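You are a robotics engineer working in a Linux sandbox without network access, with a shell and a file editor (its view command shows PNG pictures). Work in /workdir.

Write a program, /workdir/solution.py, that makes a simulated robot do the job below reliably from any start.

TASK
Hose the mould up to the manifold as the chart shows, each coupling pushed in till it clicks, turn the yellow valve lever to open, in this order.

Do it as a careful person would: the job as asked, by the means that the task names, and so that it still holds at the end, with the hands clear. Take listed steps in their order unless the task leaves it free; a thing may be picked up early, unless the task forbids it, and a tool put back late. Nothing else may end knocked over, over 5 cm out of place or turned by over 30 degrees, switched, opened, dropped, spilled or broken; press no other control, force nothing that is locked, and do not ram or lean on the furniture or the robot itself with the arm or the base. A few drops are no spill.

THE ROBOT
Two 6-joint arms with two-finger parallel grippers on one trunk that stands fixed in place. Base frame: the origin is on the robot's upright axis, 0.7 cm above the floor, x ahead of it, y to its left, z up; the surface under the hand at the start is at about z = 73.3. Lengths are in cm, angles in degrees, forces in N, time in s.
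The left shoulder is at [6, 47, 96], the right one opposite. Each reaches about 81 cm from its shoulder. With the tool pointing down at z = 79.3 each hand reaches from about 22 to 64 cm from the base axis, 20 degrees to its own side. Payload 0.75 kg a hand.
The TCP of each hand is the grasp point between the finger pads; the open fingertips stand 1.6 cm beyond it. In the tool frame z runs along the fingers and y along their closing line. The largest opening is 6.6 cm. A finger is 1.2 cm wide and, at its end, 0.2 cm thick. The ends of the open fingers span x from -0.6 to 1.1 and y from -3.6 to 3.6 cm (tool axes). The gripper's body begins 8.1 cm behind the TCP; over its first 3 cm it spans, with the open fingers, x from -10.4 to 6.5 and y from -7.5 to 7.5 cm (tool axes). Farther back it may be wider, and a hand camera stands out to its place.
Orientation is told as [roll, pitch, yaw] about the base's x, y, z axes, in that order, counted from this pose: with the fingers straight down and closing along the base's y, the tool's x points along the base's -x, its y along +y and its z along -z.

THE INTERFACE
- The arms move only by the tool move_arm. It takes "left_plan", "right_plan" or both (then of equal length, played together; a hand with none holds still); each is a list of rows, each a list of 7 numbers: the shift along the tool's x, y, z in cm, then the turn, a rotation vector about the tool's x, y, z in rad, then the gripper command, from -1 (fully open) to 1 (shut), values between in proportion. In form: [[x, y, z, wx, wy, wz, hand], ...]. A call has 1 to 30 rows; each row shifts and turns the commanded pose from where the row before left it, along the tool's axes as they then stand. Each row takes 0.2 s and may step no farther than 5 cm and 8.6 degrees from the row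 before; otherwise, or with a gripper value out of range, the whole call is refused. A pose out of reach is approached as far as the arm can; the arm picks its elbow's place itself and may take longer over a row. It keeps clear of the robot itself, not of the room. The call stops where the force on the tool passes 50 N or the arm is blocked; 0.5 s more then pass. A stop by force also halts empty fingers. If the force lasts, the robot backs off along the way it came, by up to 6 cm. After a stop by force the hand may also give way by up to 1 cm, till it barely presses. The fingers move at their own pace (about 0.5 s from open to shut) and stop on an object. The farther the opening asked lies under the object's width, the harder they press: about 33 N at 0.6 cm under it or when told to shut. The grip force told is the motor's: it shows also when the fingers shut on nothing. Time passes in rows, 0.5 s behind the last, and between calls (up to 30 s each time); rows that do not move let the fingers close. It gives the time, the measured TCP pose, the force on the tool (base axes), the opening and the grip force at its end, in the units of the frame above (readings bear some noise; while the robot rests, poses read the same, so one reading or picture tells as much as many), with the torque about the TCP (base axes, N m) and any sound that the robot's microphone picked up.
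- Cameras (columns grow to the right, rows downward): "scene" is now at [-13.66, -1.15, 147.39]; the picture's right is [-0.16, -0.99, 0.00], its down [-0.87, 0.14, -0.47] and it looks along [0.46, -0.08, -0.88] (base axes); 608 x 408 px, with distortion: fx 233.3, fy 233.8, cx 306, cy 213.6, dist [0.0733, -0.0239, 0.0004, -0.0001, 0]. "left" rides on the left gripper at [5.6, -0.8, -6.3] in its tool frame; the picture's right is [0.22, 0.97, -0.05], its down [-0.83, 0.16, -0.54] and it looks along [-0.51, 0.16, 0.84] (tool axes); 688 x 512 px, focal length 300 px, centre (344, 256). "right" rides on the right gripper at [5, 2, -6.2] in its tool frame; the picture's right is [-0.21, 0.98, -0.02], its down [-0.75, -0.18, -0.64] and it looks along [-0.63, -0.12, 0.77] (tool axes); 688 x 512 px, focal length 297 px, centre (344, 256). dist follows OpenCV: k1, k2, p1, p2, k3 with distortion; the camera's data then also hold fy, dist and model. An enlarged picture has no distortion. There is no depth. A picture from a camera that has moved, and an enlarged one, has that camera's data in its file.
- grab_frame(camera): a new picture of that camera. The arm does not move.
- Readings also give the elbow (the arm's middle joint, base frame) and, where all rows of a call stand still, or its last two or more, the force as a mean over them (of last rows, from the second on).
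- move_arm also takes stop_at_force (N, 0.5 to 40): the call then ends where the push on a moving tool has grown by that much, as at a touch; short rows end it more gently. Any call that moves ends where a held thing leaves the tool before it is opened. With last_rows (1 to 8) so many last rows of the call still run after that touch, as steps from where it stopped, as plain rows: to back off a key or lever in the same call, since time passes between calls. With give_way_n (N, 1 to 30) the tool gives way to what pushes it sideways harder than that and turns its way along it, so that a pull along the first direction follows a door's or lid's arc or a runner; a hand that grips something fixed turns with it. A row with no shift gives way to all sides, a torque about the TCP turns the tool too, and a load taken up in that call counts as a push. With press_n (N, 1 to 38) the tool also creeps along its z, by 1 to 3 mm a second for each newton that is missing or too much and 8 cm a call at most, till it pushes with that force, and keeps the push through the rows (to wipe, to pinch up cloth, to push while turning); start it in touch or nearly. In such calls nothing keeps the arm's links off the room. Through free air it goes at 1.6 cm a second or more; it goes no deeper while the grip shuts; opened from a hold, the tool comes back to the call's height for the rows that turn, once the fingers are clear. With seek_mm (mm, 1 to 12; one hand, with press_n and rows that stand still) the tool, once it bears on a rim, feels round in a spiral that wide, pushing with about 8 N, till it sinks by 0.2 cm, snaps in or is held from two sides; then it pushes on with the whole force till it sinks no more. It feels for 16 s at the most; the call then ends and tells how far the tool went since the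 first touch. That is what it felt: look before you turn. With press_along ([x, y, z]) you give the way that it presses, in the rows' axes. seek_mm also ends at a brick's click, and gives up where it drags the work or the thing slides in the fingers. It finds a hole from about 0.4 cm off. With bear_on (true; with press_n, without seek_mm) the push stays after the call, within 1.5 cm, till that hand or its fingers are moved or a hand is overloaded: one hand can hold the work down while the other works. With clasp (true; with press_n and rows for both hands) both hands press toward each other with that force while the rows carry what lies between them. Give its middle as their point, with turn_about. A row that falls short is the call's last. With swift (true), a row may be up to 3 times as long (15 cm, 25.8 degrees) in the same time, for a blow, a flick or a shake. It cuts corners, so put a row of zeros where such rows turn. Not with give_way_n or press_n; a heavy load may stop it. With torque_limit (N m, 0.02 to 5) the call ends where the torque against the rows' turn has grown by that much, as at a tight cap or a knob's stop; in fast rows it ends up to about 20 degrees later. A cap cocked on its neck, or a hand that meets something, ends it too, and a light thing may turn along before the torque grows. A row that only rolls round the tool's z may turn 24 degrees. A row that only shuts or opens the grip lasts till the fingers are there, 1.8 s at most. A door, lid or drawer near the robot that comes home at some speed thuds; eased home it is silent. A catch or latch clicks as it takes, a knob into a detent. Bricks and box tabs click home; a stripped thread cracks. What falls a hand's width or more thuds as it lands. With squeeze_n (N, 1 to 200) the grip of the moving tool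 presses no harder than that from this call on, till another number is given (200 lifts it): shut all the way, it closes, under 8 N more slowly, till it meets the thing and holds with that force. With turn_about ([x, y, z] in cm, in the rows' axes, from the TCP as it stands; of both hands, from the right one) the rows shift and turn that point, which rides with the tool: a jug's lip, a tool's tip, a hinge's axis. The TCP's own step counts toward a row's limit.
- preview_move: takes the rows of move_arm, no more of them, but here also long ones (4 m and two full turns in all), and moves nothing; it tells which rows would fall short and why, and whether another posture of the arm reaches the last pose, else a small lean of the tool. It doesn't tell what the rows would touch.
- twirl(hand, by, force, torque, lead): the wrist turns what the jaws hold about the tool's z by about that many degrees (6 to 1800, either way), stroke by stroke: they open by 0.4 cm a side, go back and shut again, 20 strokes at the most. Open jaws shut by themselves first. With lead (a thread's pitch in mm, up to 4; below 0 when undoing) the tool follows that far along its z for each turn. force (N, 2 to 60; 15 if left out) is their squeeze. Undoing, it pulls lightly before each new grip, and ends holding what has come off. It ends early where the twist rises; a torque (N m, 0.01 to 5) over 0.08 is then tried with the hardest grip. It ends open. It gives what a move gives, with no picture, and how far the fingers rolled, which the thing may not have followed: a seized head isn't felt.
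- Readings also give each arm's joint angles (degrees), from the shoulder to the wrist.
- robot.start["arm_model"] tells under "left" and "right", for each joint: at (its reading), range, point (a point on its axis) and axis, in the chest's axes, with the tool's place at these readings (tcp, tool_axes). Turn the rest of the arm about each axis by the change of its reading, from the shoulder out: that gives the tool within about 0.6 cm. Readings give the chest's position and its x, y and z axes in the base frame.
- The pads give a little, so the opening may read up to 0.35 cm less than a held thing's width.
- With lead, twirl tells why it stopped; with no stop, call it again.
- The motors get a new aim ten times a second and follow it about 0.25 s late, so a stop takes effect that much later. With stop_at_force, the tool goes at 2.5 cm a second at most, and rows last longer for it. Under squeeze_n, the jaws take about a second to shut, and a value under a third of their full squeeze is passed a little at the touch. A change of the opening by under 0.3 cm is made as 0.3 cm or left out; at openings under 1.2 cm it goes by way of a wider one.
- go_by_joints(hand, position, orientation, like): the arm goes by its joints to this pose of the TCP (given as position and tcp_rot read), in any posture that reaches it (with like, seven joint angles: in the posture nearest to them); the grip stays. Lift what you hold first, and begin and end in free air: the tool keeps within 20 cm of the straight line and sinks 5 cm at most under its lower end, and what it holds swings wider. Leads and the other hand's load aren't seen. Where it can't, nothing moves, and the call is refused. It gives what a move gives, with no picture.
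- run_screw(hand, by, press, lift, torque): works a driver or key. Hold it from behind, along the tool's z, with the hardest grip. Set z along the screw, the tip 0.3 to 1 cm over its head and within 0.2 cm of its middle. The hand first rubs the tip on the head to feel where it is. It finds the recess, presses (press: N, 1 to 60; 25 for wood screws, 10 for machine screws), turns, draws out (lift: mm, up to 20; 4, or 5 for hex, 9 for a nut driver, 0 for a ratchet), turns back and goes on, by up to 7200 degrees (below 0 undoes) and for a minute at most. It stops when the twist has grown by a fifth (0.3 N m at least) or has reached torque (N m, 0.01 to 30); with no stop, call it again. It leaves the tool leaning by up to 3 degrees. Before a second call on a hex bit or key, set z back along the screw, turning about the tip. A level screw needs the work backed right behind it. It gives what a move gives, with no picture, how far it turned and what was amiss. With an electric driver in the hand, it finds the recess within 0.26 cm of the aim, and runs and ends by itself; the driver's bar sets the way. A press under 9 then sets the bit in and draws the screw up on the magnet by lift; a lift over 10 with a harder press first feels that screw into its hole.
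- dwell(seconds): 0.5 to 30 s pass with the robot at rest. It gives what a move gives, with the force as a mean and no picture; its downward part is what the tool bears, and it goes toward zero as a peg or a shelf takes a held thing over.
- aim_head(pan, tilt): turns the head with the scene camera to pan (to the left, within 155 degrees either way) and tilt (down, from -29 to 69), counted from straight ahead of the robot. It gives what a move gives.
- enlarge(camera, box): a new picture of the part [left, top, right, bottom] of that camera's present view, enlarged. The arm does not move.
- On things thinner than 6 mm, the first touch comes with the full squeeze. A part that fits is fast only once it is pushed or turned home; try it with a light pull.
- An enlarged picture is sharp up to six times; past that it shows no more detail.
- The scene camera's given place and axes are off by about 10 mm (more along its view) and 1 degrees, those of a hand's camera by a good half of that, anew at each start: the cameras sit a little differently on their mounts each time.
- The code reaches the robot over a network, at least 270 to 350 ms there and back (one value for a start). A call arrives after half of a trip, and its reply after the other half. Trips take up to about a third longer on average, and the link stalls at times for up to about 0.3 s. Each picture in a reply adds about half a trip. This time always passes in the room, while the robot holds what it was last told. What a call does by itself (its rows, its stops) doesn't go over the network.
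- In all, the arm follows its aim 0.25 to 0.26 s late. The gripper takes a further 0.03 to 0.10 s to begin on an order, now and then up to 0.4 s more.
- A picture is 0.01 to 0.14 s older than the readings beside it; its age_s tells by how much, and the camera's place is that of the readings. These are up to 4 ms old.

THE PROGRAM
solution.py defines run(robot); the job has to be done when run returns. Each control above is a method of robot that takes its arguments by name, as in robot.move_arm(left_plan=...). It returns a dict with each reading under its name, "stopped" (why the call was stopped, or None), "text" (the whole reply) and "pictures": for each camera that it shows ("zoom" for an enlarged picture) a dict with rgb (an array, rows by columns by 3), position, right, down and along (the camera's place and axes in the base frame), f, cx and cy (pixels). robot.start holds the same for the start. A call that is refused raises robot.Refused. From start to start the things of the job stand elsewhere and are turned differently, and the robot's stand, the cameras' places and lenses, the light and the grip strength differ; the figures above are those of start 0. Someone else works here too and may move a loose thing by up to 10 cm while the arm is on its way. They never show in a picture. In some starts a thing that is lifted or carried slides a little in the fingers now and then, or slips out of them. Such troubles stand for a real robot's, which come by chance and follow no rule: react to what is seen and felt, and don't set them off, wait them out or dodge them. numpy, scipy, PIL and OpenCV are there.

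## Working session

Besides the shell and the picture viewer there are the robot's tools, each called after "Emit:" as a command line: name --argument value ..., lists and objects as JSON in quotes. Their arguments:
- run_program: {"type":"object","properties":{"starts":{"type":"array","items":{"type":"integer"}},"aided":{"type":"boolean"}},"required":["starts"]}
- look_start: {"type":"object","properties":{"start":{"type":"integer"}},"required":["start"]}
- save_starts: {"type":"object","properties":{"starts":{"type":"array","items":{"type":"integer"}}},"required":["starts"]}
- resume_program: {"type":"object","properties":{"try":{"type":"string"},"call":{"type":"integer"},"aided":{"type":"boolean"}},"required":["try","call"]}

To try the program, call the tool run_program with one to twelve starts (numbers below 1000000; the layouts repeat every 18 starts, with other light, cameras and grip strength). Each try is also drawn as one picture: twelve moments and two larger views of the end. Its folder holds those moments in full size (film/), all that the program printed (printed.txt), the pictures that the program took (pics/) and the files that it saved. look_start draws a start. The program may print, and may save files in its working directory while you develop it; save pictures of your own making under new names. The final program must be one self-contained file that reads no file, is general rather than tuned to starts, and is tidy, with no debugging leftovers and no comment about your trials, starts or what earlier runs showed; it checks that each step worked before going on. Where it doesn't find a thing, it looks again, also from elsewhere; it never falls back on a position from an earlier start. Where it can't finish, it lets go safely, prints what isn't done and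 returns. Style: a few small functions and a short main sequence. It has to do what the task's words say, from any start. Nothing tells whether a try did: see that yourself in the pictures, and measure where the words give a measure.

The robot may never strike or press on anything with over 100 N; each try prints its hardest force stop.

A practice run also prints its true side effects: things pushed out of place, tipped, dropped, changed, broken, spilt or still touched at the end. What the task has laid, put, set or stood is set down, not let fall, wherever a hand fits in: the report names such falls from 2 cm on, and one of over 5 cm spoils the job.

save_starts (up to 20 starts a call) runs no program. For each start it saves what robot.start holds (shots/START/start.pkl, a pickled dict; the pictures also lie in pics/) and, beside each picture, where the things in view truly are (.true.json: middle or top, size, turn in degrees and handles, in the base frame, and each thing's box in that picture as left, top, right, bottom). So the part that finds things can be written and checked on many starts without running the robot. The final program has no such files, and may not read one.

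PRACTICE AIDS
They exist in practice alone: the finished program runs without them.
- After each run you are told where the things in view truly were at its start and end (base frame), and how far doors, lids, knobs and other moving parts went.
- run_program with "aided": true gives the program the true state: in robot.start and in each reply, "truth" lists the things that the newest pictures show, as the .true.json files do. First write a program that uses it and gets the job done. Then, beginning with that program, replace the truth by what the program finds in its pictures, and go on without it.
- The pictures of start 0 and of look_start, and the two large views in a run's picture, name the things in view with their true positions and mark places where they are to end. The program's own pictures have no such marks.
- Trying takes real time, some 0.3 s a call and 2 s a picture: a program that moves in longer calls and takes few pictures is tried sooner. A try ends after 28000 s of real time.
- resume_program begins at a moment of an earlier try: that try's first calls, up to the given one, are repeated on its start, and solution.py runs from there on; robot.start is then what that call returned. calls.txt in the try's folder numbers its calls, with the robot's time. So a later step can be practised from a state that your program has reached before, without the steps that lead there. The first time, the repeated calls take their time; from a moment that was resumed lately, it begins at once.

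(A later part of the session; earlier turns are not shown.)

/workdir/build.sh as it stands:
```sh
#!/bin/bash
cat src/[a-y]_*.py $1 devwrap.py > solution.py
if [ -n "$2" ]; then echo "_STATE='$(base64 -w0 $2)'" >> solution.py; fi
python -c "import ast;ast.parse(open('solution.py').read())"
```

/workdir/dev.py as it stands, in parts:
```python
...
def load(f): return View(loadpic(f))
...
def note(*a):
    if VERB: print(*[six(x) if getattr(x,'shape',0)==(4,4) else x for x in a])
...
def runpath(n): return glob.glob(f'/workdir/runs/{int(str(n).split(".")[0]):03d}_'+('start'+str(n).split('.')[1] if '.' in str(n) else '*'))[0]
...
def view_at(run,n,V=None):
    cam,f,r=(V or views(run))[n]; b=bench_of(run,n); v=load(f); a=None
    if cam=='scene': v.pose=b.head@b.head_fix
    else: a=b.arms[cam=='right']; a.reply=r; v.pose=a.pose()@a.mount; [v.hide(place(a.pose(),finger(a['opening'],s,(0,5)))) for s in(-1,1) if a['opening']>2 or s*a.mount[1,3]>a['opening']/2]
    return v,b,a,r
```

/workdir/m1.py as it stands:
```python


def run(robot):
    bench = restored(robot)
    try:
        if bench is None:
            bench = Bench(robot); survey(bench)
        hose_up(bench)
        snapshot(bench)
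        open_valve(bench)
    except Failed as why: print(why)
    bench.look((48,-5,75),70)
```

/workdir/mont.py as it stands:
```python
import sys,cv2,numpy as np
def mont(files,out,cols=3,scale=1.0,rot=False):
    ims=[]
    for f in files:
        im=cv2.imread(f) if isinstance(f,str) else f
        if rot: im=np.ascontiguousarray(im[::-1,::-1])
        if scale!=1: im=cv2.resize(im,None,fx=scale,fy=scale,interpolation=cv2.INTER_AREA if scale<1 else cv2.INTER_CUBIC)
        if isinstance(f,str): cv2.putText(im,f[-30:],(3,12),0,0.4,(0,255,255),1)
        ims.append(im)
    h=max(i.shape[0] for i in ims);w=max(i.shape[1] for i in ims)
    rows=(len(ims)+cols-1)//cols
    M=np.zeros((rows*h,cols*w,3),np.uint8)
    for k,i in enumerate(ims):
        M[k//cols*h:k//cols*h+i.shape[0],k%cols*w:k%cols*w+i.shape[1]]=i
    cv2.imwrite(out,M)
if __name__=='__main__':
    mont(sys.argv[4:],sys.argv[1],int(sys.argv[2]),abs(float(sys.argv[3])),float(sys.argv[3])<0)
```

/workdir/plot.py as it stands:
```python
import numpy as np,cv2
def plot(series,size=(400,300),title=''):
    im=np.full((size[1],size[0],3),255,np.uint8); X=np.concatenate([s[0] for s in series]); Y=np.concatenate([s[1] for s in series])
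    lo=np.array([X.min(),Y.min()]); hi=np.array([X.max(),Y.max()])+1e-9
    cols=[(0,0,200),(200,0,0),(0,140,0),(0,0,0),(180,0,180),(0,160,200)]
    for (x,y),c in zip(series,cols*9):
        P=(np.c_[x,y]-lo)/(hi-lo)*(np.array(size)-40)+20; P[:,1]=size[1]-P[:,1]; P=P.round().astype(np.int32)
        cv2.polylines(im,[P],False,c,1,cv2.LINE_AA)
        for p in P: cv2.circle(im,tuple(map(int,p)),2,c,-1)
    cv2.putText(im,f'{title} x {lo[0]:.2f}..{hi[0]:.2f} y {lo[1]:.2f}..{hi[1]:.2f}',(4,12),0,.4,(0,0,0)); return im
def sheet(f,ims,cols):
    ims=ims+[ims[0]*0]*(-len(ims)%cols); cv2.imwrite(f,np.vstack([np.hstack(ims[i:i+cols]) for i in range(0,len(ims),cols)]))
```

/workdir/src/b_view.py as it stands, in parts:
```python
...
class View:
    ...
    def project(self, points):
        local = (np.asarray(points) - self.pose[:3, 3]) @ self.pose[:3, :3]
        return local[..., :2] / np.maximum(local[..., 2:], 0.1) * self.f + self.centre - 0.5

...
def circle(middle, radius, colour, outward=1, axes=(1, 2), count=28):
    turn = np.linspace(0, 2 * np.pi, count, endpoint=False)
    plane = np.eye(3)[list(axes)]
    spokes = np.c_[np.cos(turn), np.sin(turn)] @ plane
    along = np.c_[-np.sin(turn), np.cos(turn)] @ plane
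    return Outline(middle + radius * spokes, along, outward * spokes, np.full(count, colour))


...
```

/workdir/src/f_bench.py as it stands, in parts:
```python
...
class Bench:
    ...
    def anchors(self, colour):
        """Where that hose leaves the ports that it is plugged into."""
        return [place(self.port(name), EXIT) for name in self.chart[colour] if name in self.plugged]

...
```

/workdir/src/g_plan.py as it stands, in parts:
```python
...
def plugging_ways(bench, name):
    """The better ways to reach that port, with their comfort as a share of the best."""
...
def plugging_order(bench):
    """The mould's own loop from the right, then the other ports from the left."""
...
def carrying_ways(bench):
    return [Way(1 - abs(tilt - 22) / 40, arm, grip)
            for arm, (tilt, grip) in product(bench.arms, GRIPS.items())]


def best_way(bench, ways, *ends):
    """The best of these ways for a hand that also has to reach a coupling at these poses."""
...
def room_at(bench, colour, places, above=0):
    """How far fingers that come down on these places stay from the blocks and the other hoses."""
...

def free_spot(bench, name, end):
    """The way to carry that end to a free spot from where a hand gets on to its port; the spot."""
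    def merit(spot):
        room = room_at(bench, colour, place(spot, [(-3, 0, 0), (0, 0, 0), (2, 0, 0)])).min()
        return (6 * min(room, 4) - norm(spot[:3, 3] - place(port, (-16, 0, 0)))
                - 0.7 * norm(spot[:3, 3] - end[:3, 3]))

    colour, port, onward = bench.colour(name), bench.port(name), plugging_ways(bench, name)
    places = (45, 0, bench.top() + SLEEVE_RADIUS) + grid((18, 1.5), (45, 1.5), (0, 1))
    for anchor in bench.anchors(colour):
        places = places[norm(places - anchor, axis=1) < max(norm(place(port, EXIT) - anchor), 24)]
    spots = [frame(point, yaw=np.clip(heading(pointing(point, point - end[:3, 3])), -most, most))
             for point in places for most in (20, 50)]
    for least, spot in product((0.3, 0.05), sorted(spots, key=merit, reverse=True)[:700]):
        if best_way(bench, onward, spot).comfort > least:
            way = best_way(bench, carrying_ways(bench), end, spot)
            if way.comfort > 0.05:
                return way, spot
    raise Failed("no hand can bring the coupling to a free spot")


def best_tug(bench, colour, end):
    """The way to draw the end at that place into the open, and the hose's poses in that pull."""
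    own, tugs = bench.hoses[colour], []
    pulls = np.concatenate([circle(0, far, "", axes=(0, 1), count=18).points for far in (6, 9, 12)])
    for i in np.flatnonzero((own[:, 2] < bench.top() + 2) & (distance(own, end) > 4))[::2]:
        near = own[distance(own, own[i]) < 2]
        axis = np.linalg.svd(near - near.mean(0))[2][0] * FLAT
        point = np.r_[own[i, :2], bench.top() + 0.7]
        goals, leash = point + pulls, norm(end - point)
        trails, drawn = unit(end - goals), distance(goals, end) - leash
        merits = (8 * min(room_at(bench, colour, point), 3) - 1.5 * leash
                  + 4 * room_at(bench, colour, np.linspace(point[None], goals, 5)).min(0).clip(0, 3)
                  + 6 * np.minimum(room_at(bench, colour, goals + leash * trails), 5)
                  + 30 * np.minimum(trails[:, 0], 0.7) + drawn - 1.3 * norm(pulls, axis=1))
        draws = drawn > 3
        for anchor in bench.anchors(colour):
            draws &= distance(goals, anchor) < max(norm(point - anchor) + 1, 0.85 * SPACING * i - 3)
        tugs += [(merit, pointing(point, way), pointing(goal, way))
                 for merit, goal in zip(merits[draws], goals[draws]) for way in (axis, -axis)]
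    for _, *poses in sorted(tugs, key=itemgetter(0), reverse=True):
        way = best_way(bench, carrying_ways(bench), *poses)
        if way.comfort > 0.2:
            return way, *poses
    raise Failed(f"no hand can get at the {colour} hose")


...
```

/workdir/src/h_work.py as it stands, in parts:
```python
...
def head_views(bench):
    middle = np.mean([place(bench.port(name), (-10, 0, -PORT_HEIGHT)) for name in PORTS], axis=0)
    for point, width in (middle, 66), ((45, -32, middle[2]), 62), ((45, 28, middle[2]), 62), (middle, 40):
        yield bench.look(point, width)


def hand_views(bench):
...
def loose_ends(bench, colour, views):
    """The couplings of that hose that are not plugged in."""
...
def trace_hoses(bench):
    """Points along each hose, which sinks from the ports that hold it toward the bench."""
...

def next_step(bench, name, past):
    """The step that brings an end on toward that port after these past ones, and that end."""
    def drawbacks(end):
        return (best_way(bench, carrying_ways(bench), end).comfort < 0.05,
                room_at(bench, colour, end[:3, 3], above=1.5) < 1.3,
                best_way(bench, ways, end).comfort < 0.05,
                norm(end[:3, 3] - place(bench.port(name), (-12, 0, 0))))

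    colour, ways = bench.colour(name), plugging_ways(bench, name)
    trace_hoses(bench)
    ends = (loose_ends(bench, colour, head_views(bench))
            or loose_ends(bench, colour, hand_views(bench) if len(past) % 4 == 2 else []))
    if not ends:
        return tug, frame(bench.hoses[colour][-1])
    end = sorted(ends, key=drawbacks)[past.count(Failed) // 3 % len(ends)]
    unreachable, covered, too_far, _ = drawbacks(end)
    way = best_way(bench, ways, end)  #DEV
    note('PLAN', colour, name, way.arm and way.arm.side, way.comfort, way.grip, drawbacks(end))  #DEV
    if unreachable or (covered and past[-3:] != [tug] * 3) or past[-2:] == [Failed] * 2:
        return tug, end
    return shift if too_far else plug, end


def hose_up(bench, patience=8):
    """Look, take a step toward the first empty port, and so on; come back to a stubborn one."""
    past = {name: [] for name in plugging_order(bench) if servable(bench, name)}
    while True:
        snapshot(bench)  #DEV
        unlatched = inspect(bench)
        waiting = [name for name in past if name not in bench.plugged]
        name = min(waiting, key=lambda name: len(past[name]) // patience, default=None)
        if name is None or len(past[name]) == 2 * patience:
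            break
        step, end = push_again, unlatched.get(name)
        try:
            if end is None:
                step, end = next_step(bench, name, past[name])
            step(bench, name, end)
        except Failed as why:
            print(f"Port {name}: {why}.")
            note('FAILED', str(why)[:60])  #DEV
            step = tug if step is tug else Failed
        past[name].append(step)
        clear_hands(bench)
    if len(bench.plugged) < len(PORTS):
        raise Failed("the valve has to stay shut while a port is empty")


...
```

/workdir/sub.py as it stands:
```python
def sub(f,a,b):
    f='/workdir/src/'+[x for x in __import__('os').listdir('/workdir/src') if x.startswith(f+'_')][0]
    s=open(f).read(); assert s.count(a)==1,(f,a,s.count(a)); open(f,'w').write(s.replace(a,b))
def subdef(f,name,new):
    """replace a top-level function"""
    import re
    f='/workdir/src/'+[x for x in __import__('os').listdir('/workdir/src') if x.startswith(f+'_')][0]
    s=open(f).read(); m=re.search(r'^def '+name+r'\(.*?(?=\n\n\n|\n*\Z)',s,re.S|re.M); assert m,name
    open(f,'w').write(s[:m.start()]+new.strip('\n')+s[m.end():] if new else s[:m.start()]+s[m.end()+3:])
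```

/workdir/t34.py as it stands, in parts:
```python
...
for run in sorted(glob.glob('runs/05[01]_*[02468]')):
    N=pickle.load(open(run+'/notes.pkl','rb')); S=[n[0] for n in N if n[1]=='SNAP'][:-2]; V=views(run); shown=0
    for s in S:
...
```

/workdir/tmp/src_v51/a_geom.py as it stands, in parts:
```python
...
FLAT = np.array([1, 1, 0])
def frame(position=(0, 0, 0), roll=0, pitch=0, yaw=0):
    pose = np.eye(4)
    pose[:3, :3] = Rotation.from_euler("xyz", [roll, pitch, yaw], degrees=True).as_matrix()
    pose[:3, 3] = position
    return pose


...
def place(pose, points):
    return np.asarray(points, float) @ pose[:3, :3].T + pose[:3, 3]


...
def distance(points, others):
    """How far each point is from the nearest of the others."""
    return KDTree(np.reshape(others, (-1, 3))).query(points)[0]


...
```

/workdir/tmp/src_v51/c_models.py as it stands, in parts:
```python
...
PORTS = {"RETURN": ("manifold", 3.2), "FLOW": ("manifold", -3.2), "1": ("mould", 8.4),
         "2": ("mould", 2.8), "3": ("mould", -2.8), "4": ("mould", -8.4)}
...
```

View /workdir/tmp/m.png

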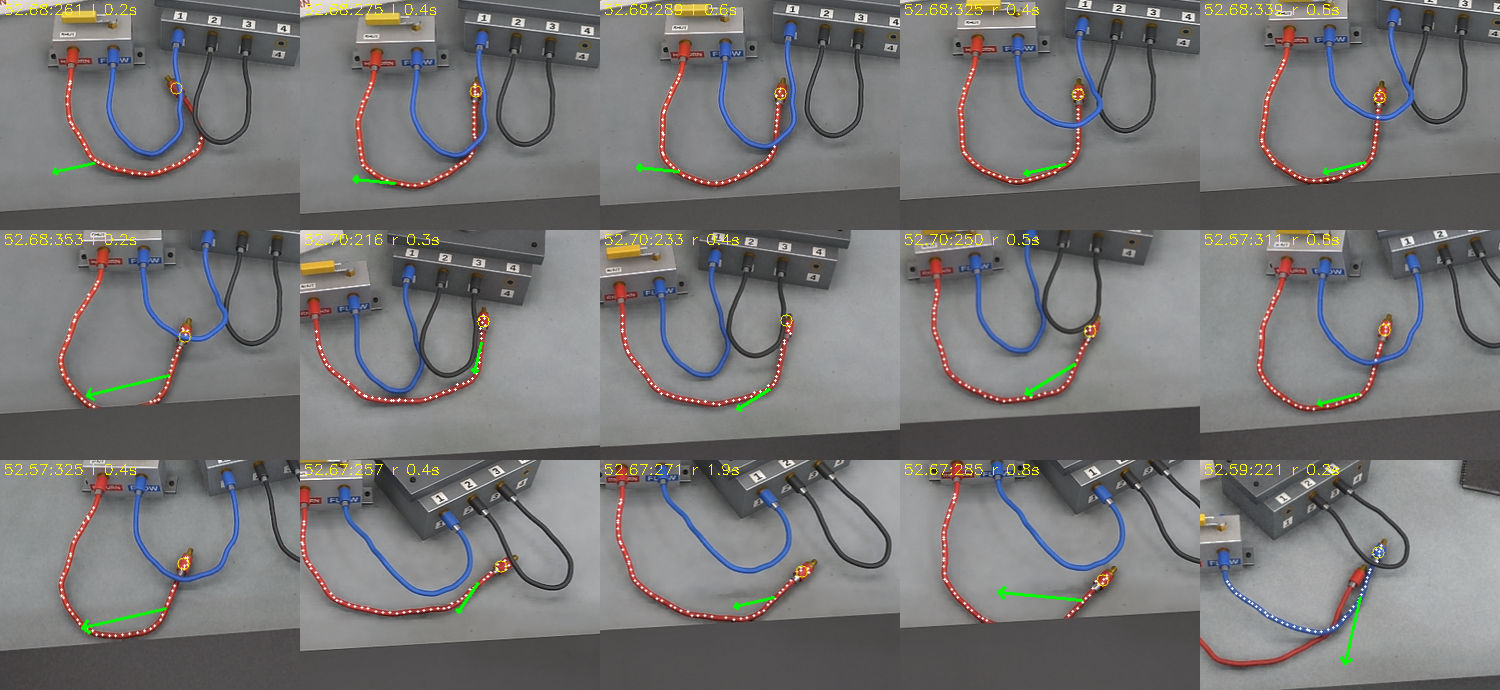

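```bash
cd /workdir && cat > tmp/ed.py <<'E'
from sub import *
subdef('h','next_step','''def bystander(bench, name):
    """The port of a half-plugged hose whose free end lies where this port's hose will hang."""
    colour = bench.colour(name)
    legs = [place(bench.port(port), np.linspace((0, 0, 0), (-17, 0, -3), 10))
            for port in bench.chart[colour]]
    loop = np.linspace(*legs, 10).reshape(-1, 3)
    for other in sorted(set(PORTS) - bench.plugged - set(bench.chart[colour])):
        hose = bench.colour(other)
        if bench.anchors(hose) and distance(bench.hoses[hose][-1] * FLAT, loop * FLAT) < 2:
            bench.hoses[colour] = np.r_[bench.hoses[colour], loop]
            return other
    return None


def next_step(bench, name, past):
    """The step that leads on toward that port after these past ones, with its port and end."""
    def drawbacks(end):
        return (best_way(bench, carrying_ways(bench), end).comfort < 0.05,
                room_at(bench, colour, end[:3, 3], above=1.5) < 1.3 - 0.35 * past.count(tug),
                best_way(bench, ways, end).comfort < 0.05,
                norm(end[:3, 3] - place(bench.port(port), (-12, 0, 0))))

    trace_hoses(bench)
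    port = len(past) < 3 and bystander(bench, name) or name
    colour, ways = bench.colour(port), plugging_ways(bench, port)
    ends = (loose_ends(bench, colour, head_views(bench))
            or loose_ends(bench, colour, hand_views(bench) if len(past) % 4 == 2 else []))
    if not ends:
        return tug, port, frame(bench.hoses[colour][-1])
    end = sorted(ends, key=drawbacks)[past.count(Failed) // 3 % len(ends)]
    unreachable, covered, too_far, _ = drawbacks(end)
    way = best_way(bench, ways, end)  #DEV
    note('PLAN', colour, port, way.arm and way.arm.side, way.comfort, way.grip, drawbacks(end))  #DEV
    if unreachable or covered or past[-2:] == [Failed] * 2:
        return tug, port, end
    return shift if too_far or port != name else plug, port, end
''')
sub('h','''        step, end = push_again, unlatched.get(name)
        try:
            if end is None:
                step, end = next_step(bench, name, past[name])
            step(bench, name, end)
        except Failed as why:
            print(f"Port {name}: {why}.")
''','''        step, port, end = push_again, name, unlatched.get(name)
        try:
            if end is None:
                step, port, end = next_step(bench, name, past[name])
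            step(bench, port, end)
        except Failed as why:
            print(f"Port {port}: {why}.")
''')
sub('g','''merits = (8 * min(room_at(bench, colour, point), 3) - 1.5 * leash''','''merits = (8 * min(room_at(bench, colour, point), 3) - leash * (1 + leash / 20)''')
E
PYTHONPATH=. python tmp/ed.py; cat > t42.py <<'E'
# replay parking
from dev import *
from plot import sheet
import time
ims=[]
for run in sorted(glob.glob('runs/052_*'))+[runpath('51.54'),runpath('50.41'),runpath('50.49')]:
    N=pickle.load(open(run+'/notes.pkl','rb')); n=[x[0] for x in N if x[1]=='PLAN' and x[3]=='FLOW'][0]; s=max(x[0] for x in N if x[1]=='SNAP' and x[0]<=n)
    v,b,_,r=view_at(run,s+3); b.look=lambda *a:v; trace_hoses(b); o=bystander(b,'FLOW')
    im=np.clip(v.rgb[...,::-1],0,255).astype(np.uint8).copy(); P=lambda T,x=0:tuple(int(x) for x in v.project(place(T,(x,0,0)))); txt=''
    if o:
        v2=view_at(run,s+4)[0]; E=loose_ends(b,'red',[v2])
        if E:
            txt=f"room {room_at(b,'red',E[0][:3,3],1.5):.1f}"
            try:
                w,spot=free_spot(b,o,E[0]); cv2.arrowedLine(im,P(spot,-3),P(spot,3),(0,255,0),2); txt+=' '+w.arm.side[0]
            except Failed: txt+=' none'
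        for p in v.project(b.hoses['blue'][-100:]): cv2.circle(im,tuple(int(x) for x in p),1,(255,255,255),-1)
    im=cv2.getRectSubPix(im,(300,230),tuple(map(float,v.project(place(b.port('1'),(-10,0,-5))))))
    cv2.putText(im,f'{run[-2:]} {o} {txt}',(3,14),0,.5,(0,255,255),1); ims.append(im)
sheet('tmp/m.png',ims,5)
E
rm -f tmp/m.png; python t42.py
```

```text
(no output)
```

View /workdir/tmp/m.png

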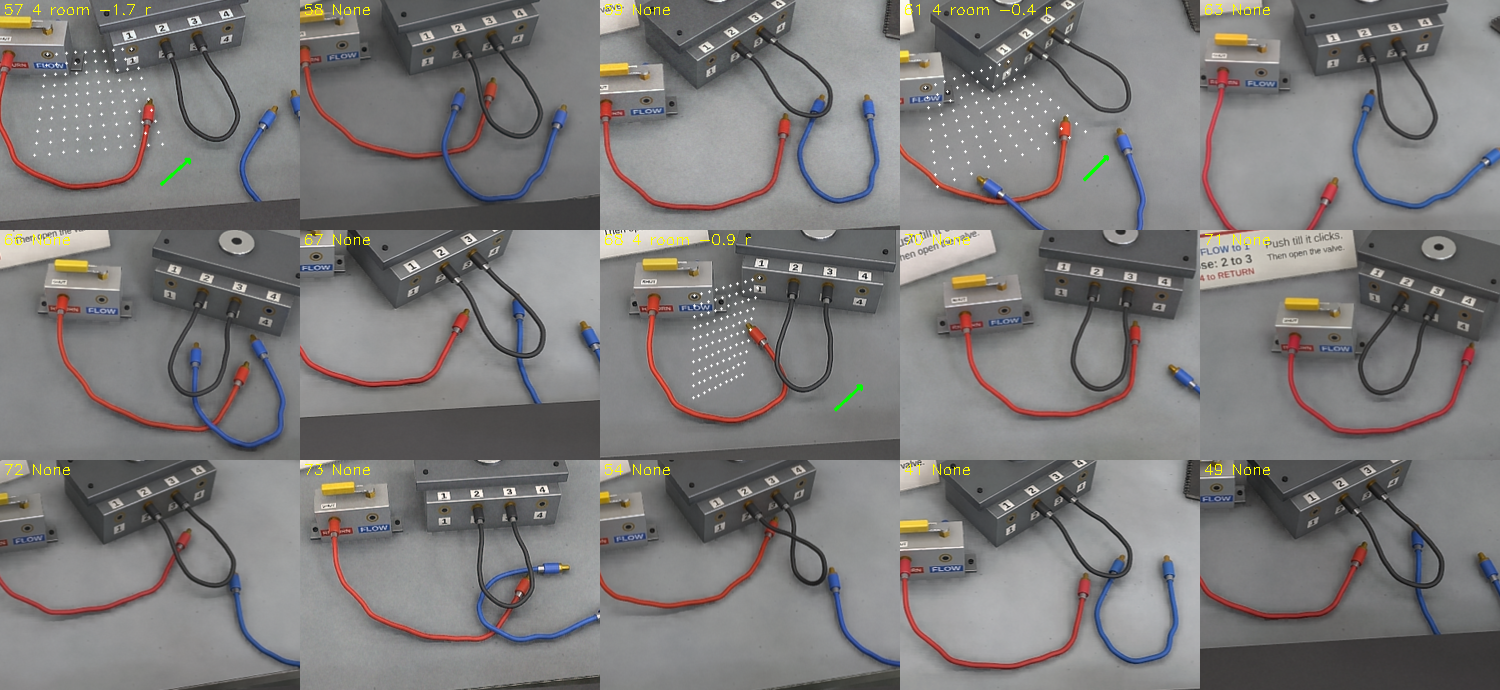

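```bash
cd /workdir && cat > tmp/ed.py <<'E'
from sub import *
subdef('h','bystander','''def bystander(bench, name):
    """The port of a half-plugged hose whose free end is about to be covered, else this port."""
    return next((other for other in PORTS
                 if other not in bench.plugged and bench.anchors(bench.colour(other))
                 and room_later(bench, other, bench.hoses[bench.colour(other)][-1]) < 2.5), name)
''')
sub('h','port = len(past) < 3 and bystander(bench, name) or name','port = bystander(bench, name) if len(past) < 3 else name')
sub('g','''def free_spot(''','''def room_later(bench, name, places):
    """The room at these places once the hoses that come before that port's have been hung."""
    order, room = plugging_order(bench), np.inf
    for colour in {bench.colour(port) for port in set(order[:order.index(name)]) - bench.plugged}:
        if colour != bench.colour(name):
            legs = [place(bench.port(port), np.linspace(0, (-16, 0, 0), 10))
                    for port in bench.chart[colour]]
            room = min(room, np.min(distance(places * FLAT, np.linspace(*legs, 10) * FLAT)) - 2.5)
    return room


def free_spot(''')
sub('g','''        room = room_at(bench, colour, place(spot, [(-3, 0, 0), (0, 0, 0), (2, 0, 0)])).min()
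        return (6 * min(room, 4) - norm(spot[:3, 3] - place(port, (-16, 0, 0)))
                - 0.7 * norm(spot[:3, 3] - end[:3, 3]))
''','''        body = place(spot, [(-3, 0, 0), (0, 0, 0), (2, 0, 0)])
        return (6 * min(*room_at(bench, colour, body), room_later(bench, name, body), 4)
                - norm(body[1] - place(port, (-16, 0, 0))) - 0.7 * norm(body[1] - end[:3, 3]))
''')
E
PYTHONPATH=. python tmp/ed.py; sed -i "s/    if o:/    if o!='FLOW':/; /\[-100:\]/d" t42.py; rm -f tmp/m.png; time python t42.py
```

```text
real	0m19.538s
user	0m19.450s
sys	0m0.161s
```

View /workdir/tmp/m.png

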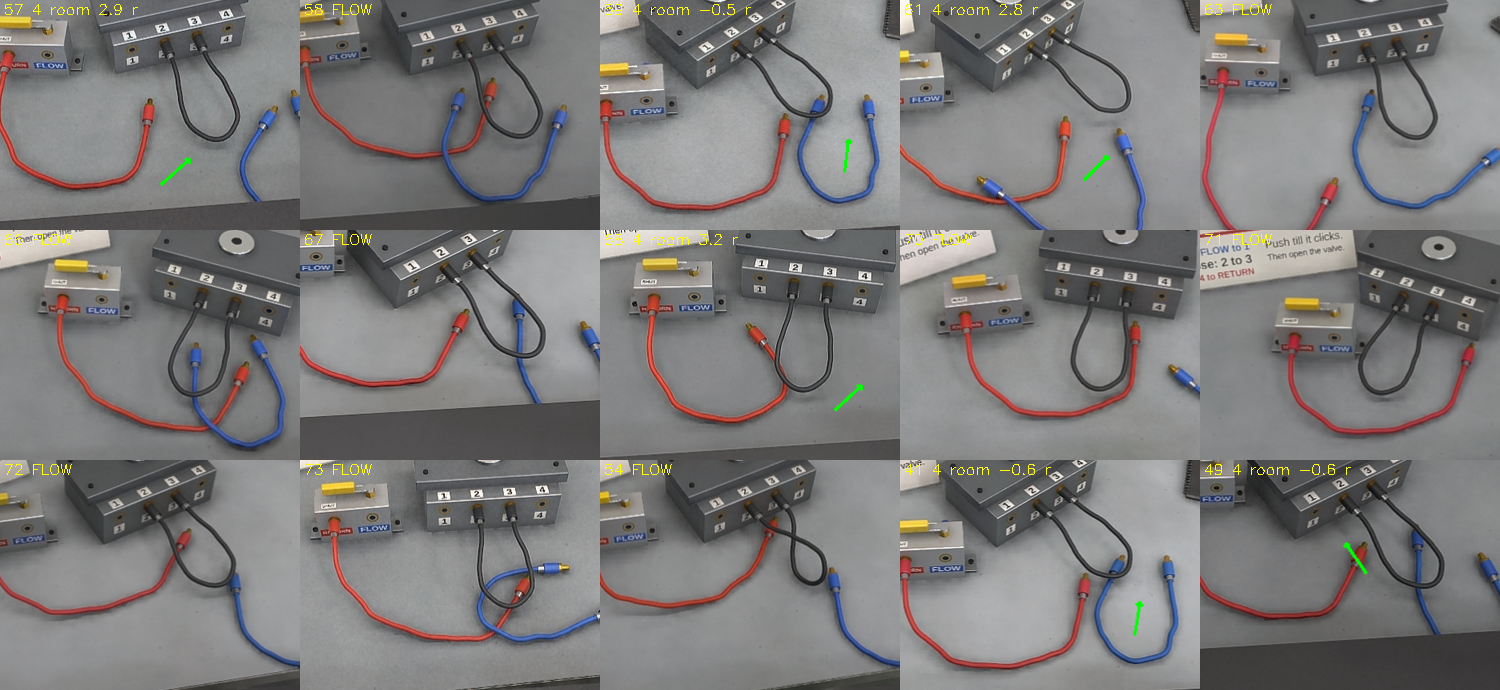

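```bash
cd /workdir && cat > tmp/ed.py <<'E'
from sub import *
sub('h','[-1]) < 2.5), name)','[-1]) < 1), name)')
sub('g','* FLAT)) - 2.5)','* FLAT)) - 1.5)')
E
PYTHONPATH=. python tmp/ed.py; ./build.sh m1.py
```

```text
(no output)
```

Emit:
run_program --starts '[74,75,76,77,79,84,85,86,88,89,90,104]' --aided true

```text
start 74: the program ran to its end; ended at 585 s after 335 calls; force stops 0; side effects: none; picture: runs/053_start74/film.png
truly, at the start (base frame, cm): black hose middle [36.6, 12.3, 75.1]; black coupling middle [43.2, 22.6, 75.4], turned -58.0 degrees; black coupling middle [48.4, 11.4, 75.4], turned -67.0 degrees; red hose middle [25.0, -6.8, 75.0]; red coupling middle [39.3, 5.2, 75.4], turned -81.0 degrees; red coupling middle [31.5, -22.8, 75.4], turned -115.0 degrees; blue hose middle [32.5, -47.1, 75.1]; blue coupling middle [35.8, -35.0, 75.4], turned -51.0 degrees; blue coupling middle [45.3, -45.1, 75.4], turned -49.0 degrees; yellow valve lever middle [53.0, 0.2, 84.5], turned to 0.0 degrees (shut 0.0, open 90.0); steel mould middle [59.0, -26.0, 79.8], turned -99.0 degrees
truly, at the end (base frame, cm): black hose middle [40.2, -23.1, 78.3]; black coupling middle [50.7, -21.9, 80.1], turned -100.0 degrees; black coupling middle [49.8, -27.4, 80.1], turned -98.0 degrees; red hose middle [40.6, -14.7, 79.4]; red coupling middle [48.8, 2.3, 80.1], turned -92.0 degrees; red coupling middle [49.0, -32.9, 80.1], turned -101.0 degrees; blue hose middle [39.6, -10.2, 77.7]; blue coupling middle [48.4, -4.0, 80.1], turned -93.0 degrees; blue coupling middle [51.6, -16.4, 80.1], turned -98.0 degrees; yellow valve lever middle [57.2, -4.5, 84.5], turned to 90.0 degrees (shut 0.0, open 90.0); red tape gun middle [45.2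, 74.7, 77.4], turned 2.0 degrees
truly, parts that move: yellow valve lever turns from 0 (shut) to 90 (open) degrees: 0 at the start, 0 to 90 on the way, 90 at the end

start 75: the program ran to its end; ended at 916 s after 500 calls; force stops 0; side effects: none; picture: runs/053_start75/film.png
truly, at the start (base frame, cm): black hose middle [28.6, 33.6, 73.7]; black coupling middle [36.6, 26.3, 74.1], turned -155.0 degrees; black coupling middle [31.8, 23.6, 74.1], turned -137.0 degrees; red hose middle [25.4, -1.5, 73.7]; red coupling middle [33.8, 7.4, 74.1], turned -101.0 degrees; red coupling middle [38.5, -4.8, 74.1], turned -53.0 degrees; blue hose middle [26.9, -23.5, 73.7]; blue coupling middle [35.9, -23.3, 74.1], turned -130.0 degrees; blue coupling middle [38.1, -28.5, 74.1], turned -88.0 degrees; yellow valve lever middle [51.6, 15.5, 83.2], turned to 0.0 degrees (shut 0.0, open 90.0); steel mould middle [57.0, -9.2, 78.5], turned -79.0 degrees
truly, at the end (base frame, cm): black hose middle [38.5, -13.3, 76.6]; black coupling middle [47.8, -8.2, 78.8], turned -79.0 degrees; black coupling middle [48.9, -13.8, 78.7], turned -78.0 degrees; red hose middle [42.0, -0.9, 78.5]; red coupling middle [47.5, 17.8, 78.8], turned -94.0 degrees; red coupling middle [50.0, -19.1, 78.8], turned -81.0 degrees; blue hose middle [36.5, 4.2, 76.9]; blue coupling middle [46.8, 11.5, 78.8], turned -97.0 degrees; blue coupling middle [46.7, -2.7, 78.7], turned -80.0 degrees; yellow valve lever middle [55.6, 10.5, 83.2], turned to 90.0 degrees (shut 0.0, open 90.0)
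truly, parts that move: yellow valve lever turns from 0 (shut) to 90 (open) degrees: 0 at the start, 0 to 90 on the way, 90 at the end

start 76: the program ran to its end; ended at 635 s after 350 calls; force stops 0; side effects: none; picture: runs/053_start76/film.png
truly, at the start (base frame, cm): black hose middle [31.3, 11.2, 74.6]; black coupling middle [42.6, 17.0, 74.9], turned -88.0 degrees; black coupling middle [40.2, 2.0, 74.9], turned -110.0 degrees; red hose middle [30.7, -18.3, 74.5]; red coupling middle [41.3, -5.2, 74.9], turned -73.0 degrees; red coupling middle [42.2, -25.7, 74.9], turned -67.0 degrees; blue hose middle [27.8, -25.3, 74.8]; blue coupling middle [40.3, -20.1, 74.9], turned -98.0 degrees; blue coupling middle [35.9, -35.5, 74.9], turned -108.0 degrees; yellow valve lever middle [52.6, 3.2, 84.0], turned to 0.0 degrees (shut 0.0, open 90.0); steel mould middle [56.8, -22.1, 79.3], turned -77.0 degrees
truly, at the end (base frame, cm): black hose middle [38.5, -26.5, 77.2]; black coupling middle [47.6, -21.4, 79.6], turned -77.0 degrees; black coupling middle [48.9, -26.8, 79.6], turned -77.0 degrees; red hose middle [42.1, -14.8, 79.3]; red coupling middle [48.2, 4.7, 79.6], turned 97.0 degrees; red coupling middle [50.2, -32.3, 79.6], turned -77.0 degrees; blue hose middle [41.0, -11.2, 81.8]; blue coupling middle [46.3, -15.9, 79.6], turned -82.0 degrees; blue coupling middle [48.6, -1.6, 79.6], turned 95.0 degrees; yellow valve lever middle [57.4, -0.9, 84.0], turned to 90.0 degrees (shut 0.0, open 90.0); red tape gun middle [35.1, 76.1, 76.9], turned 9.0 degrees
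truly, parts that move: yellow valve lever turns from 0 (shut) to 90 (open) degrees: 0 at the start, 0 to 90 on the way, 90 at the end

start 77: the program ran to its end; ended at 643 s after 351 calls; force stops 0; side effects: none; picture: runs/053_start77/film.png
truly, at the start (base frame, cm): black hose middle [31.5, 29.1, 74.6]; black coupling middle [43.8, 31.3, 74.9], turned -108.0 degrees; black coupling middle [37.5, 17.9, 74.9], turned -125.0 degrees; red hose middle [26.5, -11.0, 74.5]; red coupling middle [34.6, 4.0, 74.9], turned -67.0 degrees; red coupling middle [40.1, -19.9, 74.9], turned -80.0 degrees; blue hose middle [33.4, -27.2, 74.9]; blue coupling middle [44.0, -26.3, 75.0], turned -124.0 degrees; blue coupling middle [43.2, -34.4, 74.9], turned -96.0 degrees; yellow valve lever middle [46.5, 6.8, 84.0], turned to 0.0 degrees (shut 0.0, open 90.0); steel mould middle [62.3, -11.4, 79.3], turned -55.0 degrees
truly, at the end (base frame, cm): black hose middle [46.8, -22.4, 77.6]; black coupling middle [53.4, -14.2, 79.6], turned -56.0 degrees; black coupling middle [56.7, -18.8, 79.6], turned -55.0 degrees; red hose middle [45.1, -9.7, 79.4]; red coupling middle [42.1, 8.6, 79.6], turned -88.0 degrees; red coupling middle [59.9, -23.3, 79.6], turned -56.0 degrees; blue hose middle [37.1, -7.8, 77.3]; blue coupling middle [50.2, -9.6, 79.6], turned 125.0 degrees; blue coupling middle [42.1, 2.2, 79.6], turned -88.0 degrees; yellow valve lever middle [51.0, 2.4, 84.0], turned to 90.0 degrees (shut 0.0, open 90.0); red tape gun middle [33.8, 80.7, 76.9], turned 5.0 degrees
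truly, parts that move: yellow valve lever turns from 0 (shut) to 90 (open) degrees: 0 at the start, 0 to 90 on the way, 90 at the end

start 79: the program ran to its end; ended at 671 s after 365 calls; force stops 0; side effects: none; picture: runs/053_start79/film.png
truly, at the start (base frame, cm): black hose middle [46.6, 13.4, 74.1]; black coupling middle [57.2, 16.5, 74.4], turned -103.0 degrees; black coupling middle [56.6, 7.3, 74.4], turned -96.0 degrees; red hose middle [27.1, -22.9, 74.0]; red coupling middle [32.0, -7.8, 74.4], turned -62.0 degrees; red coupling middle [42.3, -27.3, 74.4], turned -62.0 degrees; blue hose middle [25.0, -36.4, 74.2]; blue coupling middle [26.9, -23.3, 74.5], turned -43.0 degrees; blue coupling middle [39.2, -36.0, 74.4], turned -61.0 degrees; yellow valve lever middle [51.7, 0.0, 83.5], turned to 0.0 degrees (shut 0.0, open 90.0)
truly, at the end (base frame, cm): black hose middle [49.7, -32.5, 77.6]; black coupling middle [59.3, -28.5, 79.1], turned -52.0 degrees; black coupling middle [56.0, -24.0, 79.1], turned 128.0 degrees; red hose middle [50.2, -17.5, 79.7]; red coupling middle [47.4, 1.8, 79.2], turned -87.0 degrees; red coupling middle [62.9, -32.8, 79.2], turned -53.0 degrees; blue hose middle [40.6, -15.4, 77.5]; blue coupling middle [47.5, -4.6, 79.1], turned -87.0 degrees; blue coupling middle [52.5, -19.6, 79.1], turned -52.0 degrees; yellow valve lever middle [56.3, -4.3, 83.5], turned to 90.0 degrees (shut 0.0, open 90.0); red tape gun middle [37.7, 73.6, 76.4], turned 6.0 degrees
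truly, parts that move: yellow valve lever turns from 0 (shut) to 90 (open) degrees: 0 at the start, 0 to 90 on the way, 90 at the end

start 84: the program ran to its end; ended at 739 s after 385 calls; force stops 1, the hardest at 50 N; side effects: none; picture: runs/053_start84/film.png
truly, at the start (base frame, cm): black hose middle [42.0, 17.7, 75.4]; black coupling middle [50.7, 20.4, 75.8], turned -103.0 degrees; black coupling middle [53.5, 17.5, 75.8], turned -72.0 degrees; red hose middle [27.3, -9.8, 75.4]; red coupling middle [39.2, 2.9, 75.8], turned -82.0 degrees; red coupling middle [37.6, -22.5, 75.8], turned -96.0 degrees; blue hose middle [31.6, -22.9, 75.7]; blue coupling middle [41.6, -15.9, 75.8], turned -88.0 degrees; blue coupling middle [42.8, -26.5, 75.8], turned -74.0 degrees; yellow valve lever middle [54.0, 3.2, 84.8], turned to 0.0 degrees (shut 0.0, open 90.0); steel mould middle [56.9, -23.5, 80.2], turned -115.0 degrees
truly, at the end (base frame, cm): black hose middle [39.6, -15.8, 78.5]; black coupling middle [50.1, -17.3, 80.4], turned -116.0 degrees; black coupling middle [47.7, -22.4, 80.4], turned -114.0 degrees; red hose middle [38.5, -8.7, 79.2]; red coupling middle [50.0, 5.6, 80.5], turned -96.0 degrees; red coupling middle [45.4, -27.5, 80.5], turned -116.0 degrees; blue hose middle [41.9, -4.8, 79.0]; blue coupling middle [52.4, -12.2, 80.4], turned -116.0 degrees; blue coupling middle [49.1, -0.8, 80.5], turned -96.0 degrees; yellow valve lever middle [57.9, -1.8, 84.8], turned to 90.0 degrees (shut 0.0, open 90.0)
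truly, parts that move: yellow valve lever turns from 0 (shut) to 90 (open) degrees: 0 at the start, 0 to 90 on the way, 90 at the end

start 85: the program ran to its end; ended at 979 s after 491 calls; force stops 0; side effects: none; picture: runs/053_start85/film.png
truly, at the start (base frame, cm): black hose middle [30.4, 10.6, 74.3]; black coupling middle [40.0, 17.4, 74.7], turned -77.0 degrees; black coupling middle [41.3, 7.6, 74.7], turned -82.0 degrees; red hose middle [25.5, -14.3, 74.3]; red coupling middle [37.4, -7.1, 74.7], turned -113.0 degrees; red coupling middle [35.7, -26.7, 74.7], turned -99.0 degrees; blue hose middle [25.1, -39.9, 74.3]; blue coupling middle [38.6, -36.4, 74.7], turned -102.0 degrees; blue coupling middle [32.2, -45.7, 74.7], turned -76.0 degrees; yellow valve lever middle [50.2, -0.1, 83.7], turned to 0.0 degrees (shut 0.0, open 90.0); steel mould middle [51.8, -23.7, 79.1], turned -63.0 degrees
truly, at the end (base frame, cm): black hose middle [34.7, -32.1, 77.7]; black coupling middle [42.7, -25.2, 79.3], turned -65.0 degrees; black coupling middle [45.2, -30.2, 79.3], turned -62.0 degrees; red hose middle [40.6, -17.6, 80.0]; red coupling middle [45.9, 1.9, 79.4], turned -89.0 degrees; red coupling middle [47.7, -35.1, 79.4], turned -65.0 degrees; blue hose middle [33.0, -13.1, 79.1]; blue coupling middle [40.1, -20.2, 79.3], turned 119.0 degrees; blue coupling middle [45.8, -4.5, 79.3], turned -89.0 degrees; yellow valve lever middle [54.6, -4.6, 83.7], turned to 90.0 degrees (shut 0.0, open 90.0); red tape gun middle [39.5, 74.1, 76.7], turned 4.0 degrees
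truly, parts that move: yellow valve lever turns from 0 (shut) to 90 (open) degrees: 0 at the start, 0 to 90 on the way, 90 at the end
Port 1: the blue coupling was not gripped.

start 86: the program ran to its end; ended at 656 s after 357 calls; force stops 0; side effects: none; picture: runs/053_start86/film.png
truly, at the start (base frame, cm): black hose middle [24.1, 26.2, 74.4]; black coupling middle [37.6, 24.9, 74.7], turned -111.0 degrees; black coupling middle [27.9, 16.6, 74.7], turned -118.0 degrees; red hose middle [29.9, 0.2, 74.3]; red coupling middle [38.8, 15.6, 74.7], turned -58.0 degrees; red coupling middle [41.4, -6.0, 74.7], turned -56.0 degrees; blue hose middle [28.0, -35.0, 74.4]; blue coupling middle [38.3, -34.7, 74.7], turned -135.0 degrees; blue coupling middle [36.6, -44.7, 74.7], turned -108.0 degrees; yellow valve lever middle [49.3, 8.0, 83.8], turned to 0.0 degrees (shut 0.0, open 90.0); steel mould middle [55.0, -17.0, 79.1], turned -103.0 degrees
truly, at the end (base frame, cm): black hose middle [36.4, -12.9, 77.5]; black coupling middle [47.0, -12.3, 79.4], turned -104.0 degrees; black coupling middle [45.7, -17.8, 79.4], turned -102.0 degrees; red hose middle [35.8, -5.8, 78.5]; red coupling middle [45.1, 10.1, 79.4], turned -91.0 degrees; red coupling middle [44.5, -23.2, 79.4], turned -103.0 degrees; blue hose middle [36.1, -1.6, 76.9]; blue coupling middle [44.9, 3.7, 79.4], turned -92.0 degrees; blue coupling middle [48.2, -6.9, 79.4], turned -101.0 degrees; yellow valve lever middle [53.7, 3.4, 83.8], turned to 90.0 degrees (shut 0.0, open 90.0)
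truly, parts that move: yellow valve lever turns from 0 (shut) to 90 (open) degrees: 0 at the start, 0 to 90 on the way, 90 at the end

start 88: the program ran to its end; ended at 749 s after 398 calls; force stops 0; side effects: none; picture: runs/053_start88/film.png
truly, at the start (base frame, cm): black hose middle [27.7, 9.9, 75.0]; black coupling middle [38.1, 16.2, 75.3], turned -79.0 degrees; black coupling middle [37.6, 7.2, 75.3], turned -72.0 degrees; red hose middle [31.1, -14.2, 74.9]; red coupling middle [39.3, -0.7, 75.3], turned -75.0 degrees; red coupling middle [44.9, -21.9, 75.3], turned -75.0 degrees; blue hose middle [31.3, -39.3, 75.0]; blue coupling middle [36.0, -27.6, 75.3], turned -53.0 degrees; blue coupling middle [40.8, -35.3, 75.3], turned -24.0 degrees; yellow valve lever middle [49.9, 4.7, 84.4], turned to 0.0 degrees (shut 0.0, open 90.0)
truly, at the end (base frame, cm): black hose middle [39.9, -15.1, 78.3]; black coupling middle [50.5, -15.0, 80.0], turned -106.0 degrees; black coupling middle [49.0, -20.5, 80.0], turned -105.0 degrees; red hose middle [36.9, -9.3, 78.5]; red coupling middle [45.4, 6.2, 80.0], turned -85.0 degrees; red coupling middle [47.6, -25.8, 80.0], turned -105.0 degrees; blue hose middle [38.8, -6.2, 77.6]; blue coupling middle [46.0, -0.2, 80.0], turned -85.0 degrees; blue coupling middle [51.9, -9.7, 80.0], turned -103.0 degrees; yellow valve lever middle [54.8, 0.6, 84.4], turned to 90.0 degrees (shut 0.0, open 90.0); red tape gun middle [31.5, 77.3, 77.3], turned 10.0 degrees
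truly, parts that move: yellow valve lever turns from 0 (shut) to 90 (open) degrees: 0 at the start, 0 to 90 on the way, 90 at the end

start 89: the program ran to its end; ended at 819 s after 425 calls; force stops 0; side effects: none; picture: runs/053_start89/film.png
truly, at the start (base frame, cm): black hose middle [24.6, 20.9, 75.0]; black coupling middle [36.3, 21.1, 75.3], turned -108.0 degrees; black coupling middle [33.0, 17.6, 75.3], turned -78.0 degrees; red hose middle [34.1, -14.0, 74.9]; red coupling middle [39.3, 2.7, 75.3], turned -54.0 degrees; red coupling middle [47.8, -19.2, 75.3], turned -54.0 degrees; blue hose middle [33.1, -40.1, 75.0]; blue coupling middle [41.1, -32.3, 75.3], turned -76.0 degrees; blue coupling middle [44.3, -38.5, 75.3], turned -51.0 degrees; yellow valve lever middle [50.5, 8.9, 84.4], turned to 0.0 degrees (shut 0.0, open 90.0); steel mould middle [61.3, -13.2, 79.7], turned -118.0 degrees
truly, at the end (base frame, cm): black hose middle [44.8, -4.1, 77.4]; black coupling middle [54.7, -6.5, 80.0], turned -118.0 degrees; black coupling middle [52.1, -11.5, 80.0], turned -117.0 degrees; red hose middle [37.7, -1.2, 77.7]; red coupling middle [46.3, 11.2, 80.0], turned -96.0 degrees; red coupling middle [49.4, -16.5, 80.0], turned -117.0 degrees; blue hose middle [42.0, 0.6, 78.1]; blue coupling middle [45.7, 4.9, 80.0], turned -95.0 degrees; blue coupling middle [57.2, -1.6, 80.0], turned -115.0 degrees; yellow valve lever middle [54.5, 4.0, 84.4], turned to 90.0 degrees (shut 0.0, open 90.0)
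truly, parts that move: yellow valve lever turns from 0 (shut) to 90 (open) degrees: 0 at the start, 0 to 90 on the way, 90 at the end

start 90: the program ran to its end; ended at 741 s after 404 calls; force stops 0; side effects: none; picture: runs/053_start90/film.png
truly, at the start (base frame, cm): black hose middle [27.0, 6.3, 73.8]; black coupling middle [27.6, 19.1, 74.2], turned -31.0 degrees; black coupling middle [40.2, 7.9, 74.2], turned -58.0 degrees; red hose middle [38.7, -10.9, 73.8]; red coupling middle [49.0, -1.0, 74.2], turned -100.0 degrees; red coupling middle [51.0, -21.9, 74.2], turned -91.0 degrees; blue hose middle [31.9, -35.3, 73.8]; blue coupling middle [41.1, -28.0, 74.2], turned -96.0 degrees; blue coupling middle [43.7, -43.8, 74.2], turned -101.0 degrees; yellow valve lever middle [54.1, 10.2, 83.3], turned to 0.0 degrees (shut 0.0, open 90.0); steel mould middle [63.0, -14.8, 78.6], turned -66.0 degrees
truly, at the end (base frame, cm): black hose middle [45.7, -22.6, 77.0]; black coupling middle [53.8, -15.8, 78.9], turned -67.0 degrees; black coupling middle [56.1, -21.0, 78.9], turned -66.0 degrees; red hose middle [48.7, -8.6, 79.3]; red coupling middle [49.6, 11.6, 78.9], turned -82.0 degrees; red coupling middle [58.4, -26.0, 78.9], turned -67.0 degrees; blue hose middle [40.9, -4.8, 77.3]; blue coupling middle [51.5, -10.7, 78.8], turned 114.0 degrees; blue coupling middle [50.2, 5.3, 78.8], turned 96.0 degrees; yellow valve lever middle [59.0, 6.1, 83.3], turned to 90.0 degrees (shut 0.0, open 90.0)
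truly, parts that move: yellow valve lever turns from 0 (shut) to 90 (open) degrees: 0 at the start, 0 to 90 on the way, 90 at the end

start 104: the program ran to its end; ended at 873 s after 459 calls; force stops 0; side effects: none; picture: runs/053_start104/film.png
truly, at the start (base frame, cm): black hose middle [24.5, 27.1, 74.4]; black coupling middle [36.8, 24.9, 74.7], turned -123.0 degrees; black coupling middle [28.2, 16.2, 74.7], turned -131.0 degrees; red hose middle [29.8, 0.3, 74.3]; red coupling middle [38.8, 15.3, 74.7], turned -64.0 degrees; red coupling middle [41.5, -6.0, 74.7], turned -57.0 degrees; blue hose middle [28.1, -35.2, 74.4]; blue coupling middle [38.9, -34.7, 74.7], turned -128.0 degrees; blue coupling middle [36.7, -44.7, 74.7], turned -109.0 degrees; yellow valve lever middle [49.3, 8.0, 83.8], turned to 0.0 degrees (shut 0.0, open 90.0); steel mould middle [55.0, -17.0, 79.1], turned -103.0 degrees
truly, at the end (base frame, cm): black hose middle [36.4, -13.0, 77.4]; black coupling middle [47.0, -12.3, 79.4], turned -104.0 degrees; black coupling middle [45.8, -17.8, 79.4], turned -103.0 degrees; red hose middle [35.8, -5.7, 78.4]; red coupling middle [45.1, 10.1, 79.4], turned -91.0 degrees; red coupling middle [44.5, -23.2, 79.4], turned -103.0 degrees; blue hose middle [36.1, -1.6, 76.8]; blue coupling middle [44.9, 3.7, 79.4], turned -92.0 degrees; blue coupling middle [48.2, -6.9, 79.4], turned -101.0 degrees; yellow valve lever middle [53.7, 3.4, 83.8], turned to 90.0 degrees (shut 0.0, open 90.0)
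truly, parts that move: yellow valve lever turns from 0 (shut) to 90 (open) degrees: 0 at the start, 0 to 90 on the way, 90 at the end
Port 4: the red coupling was not gripped.
```

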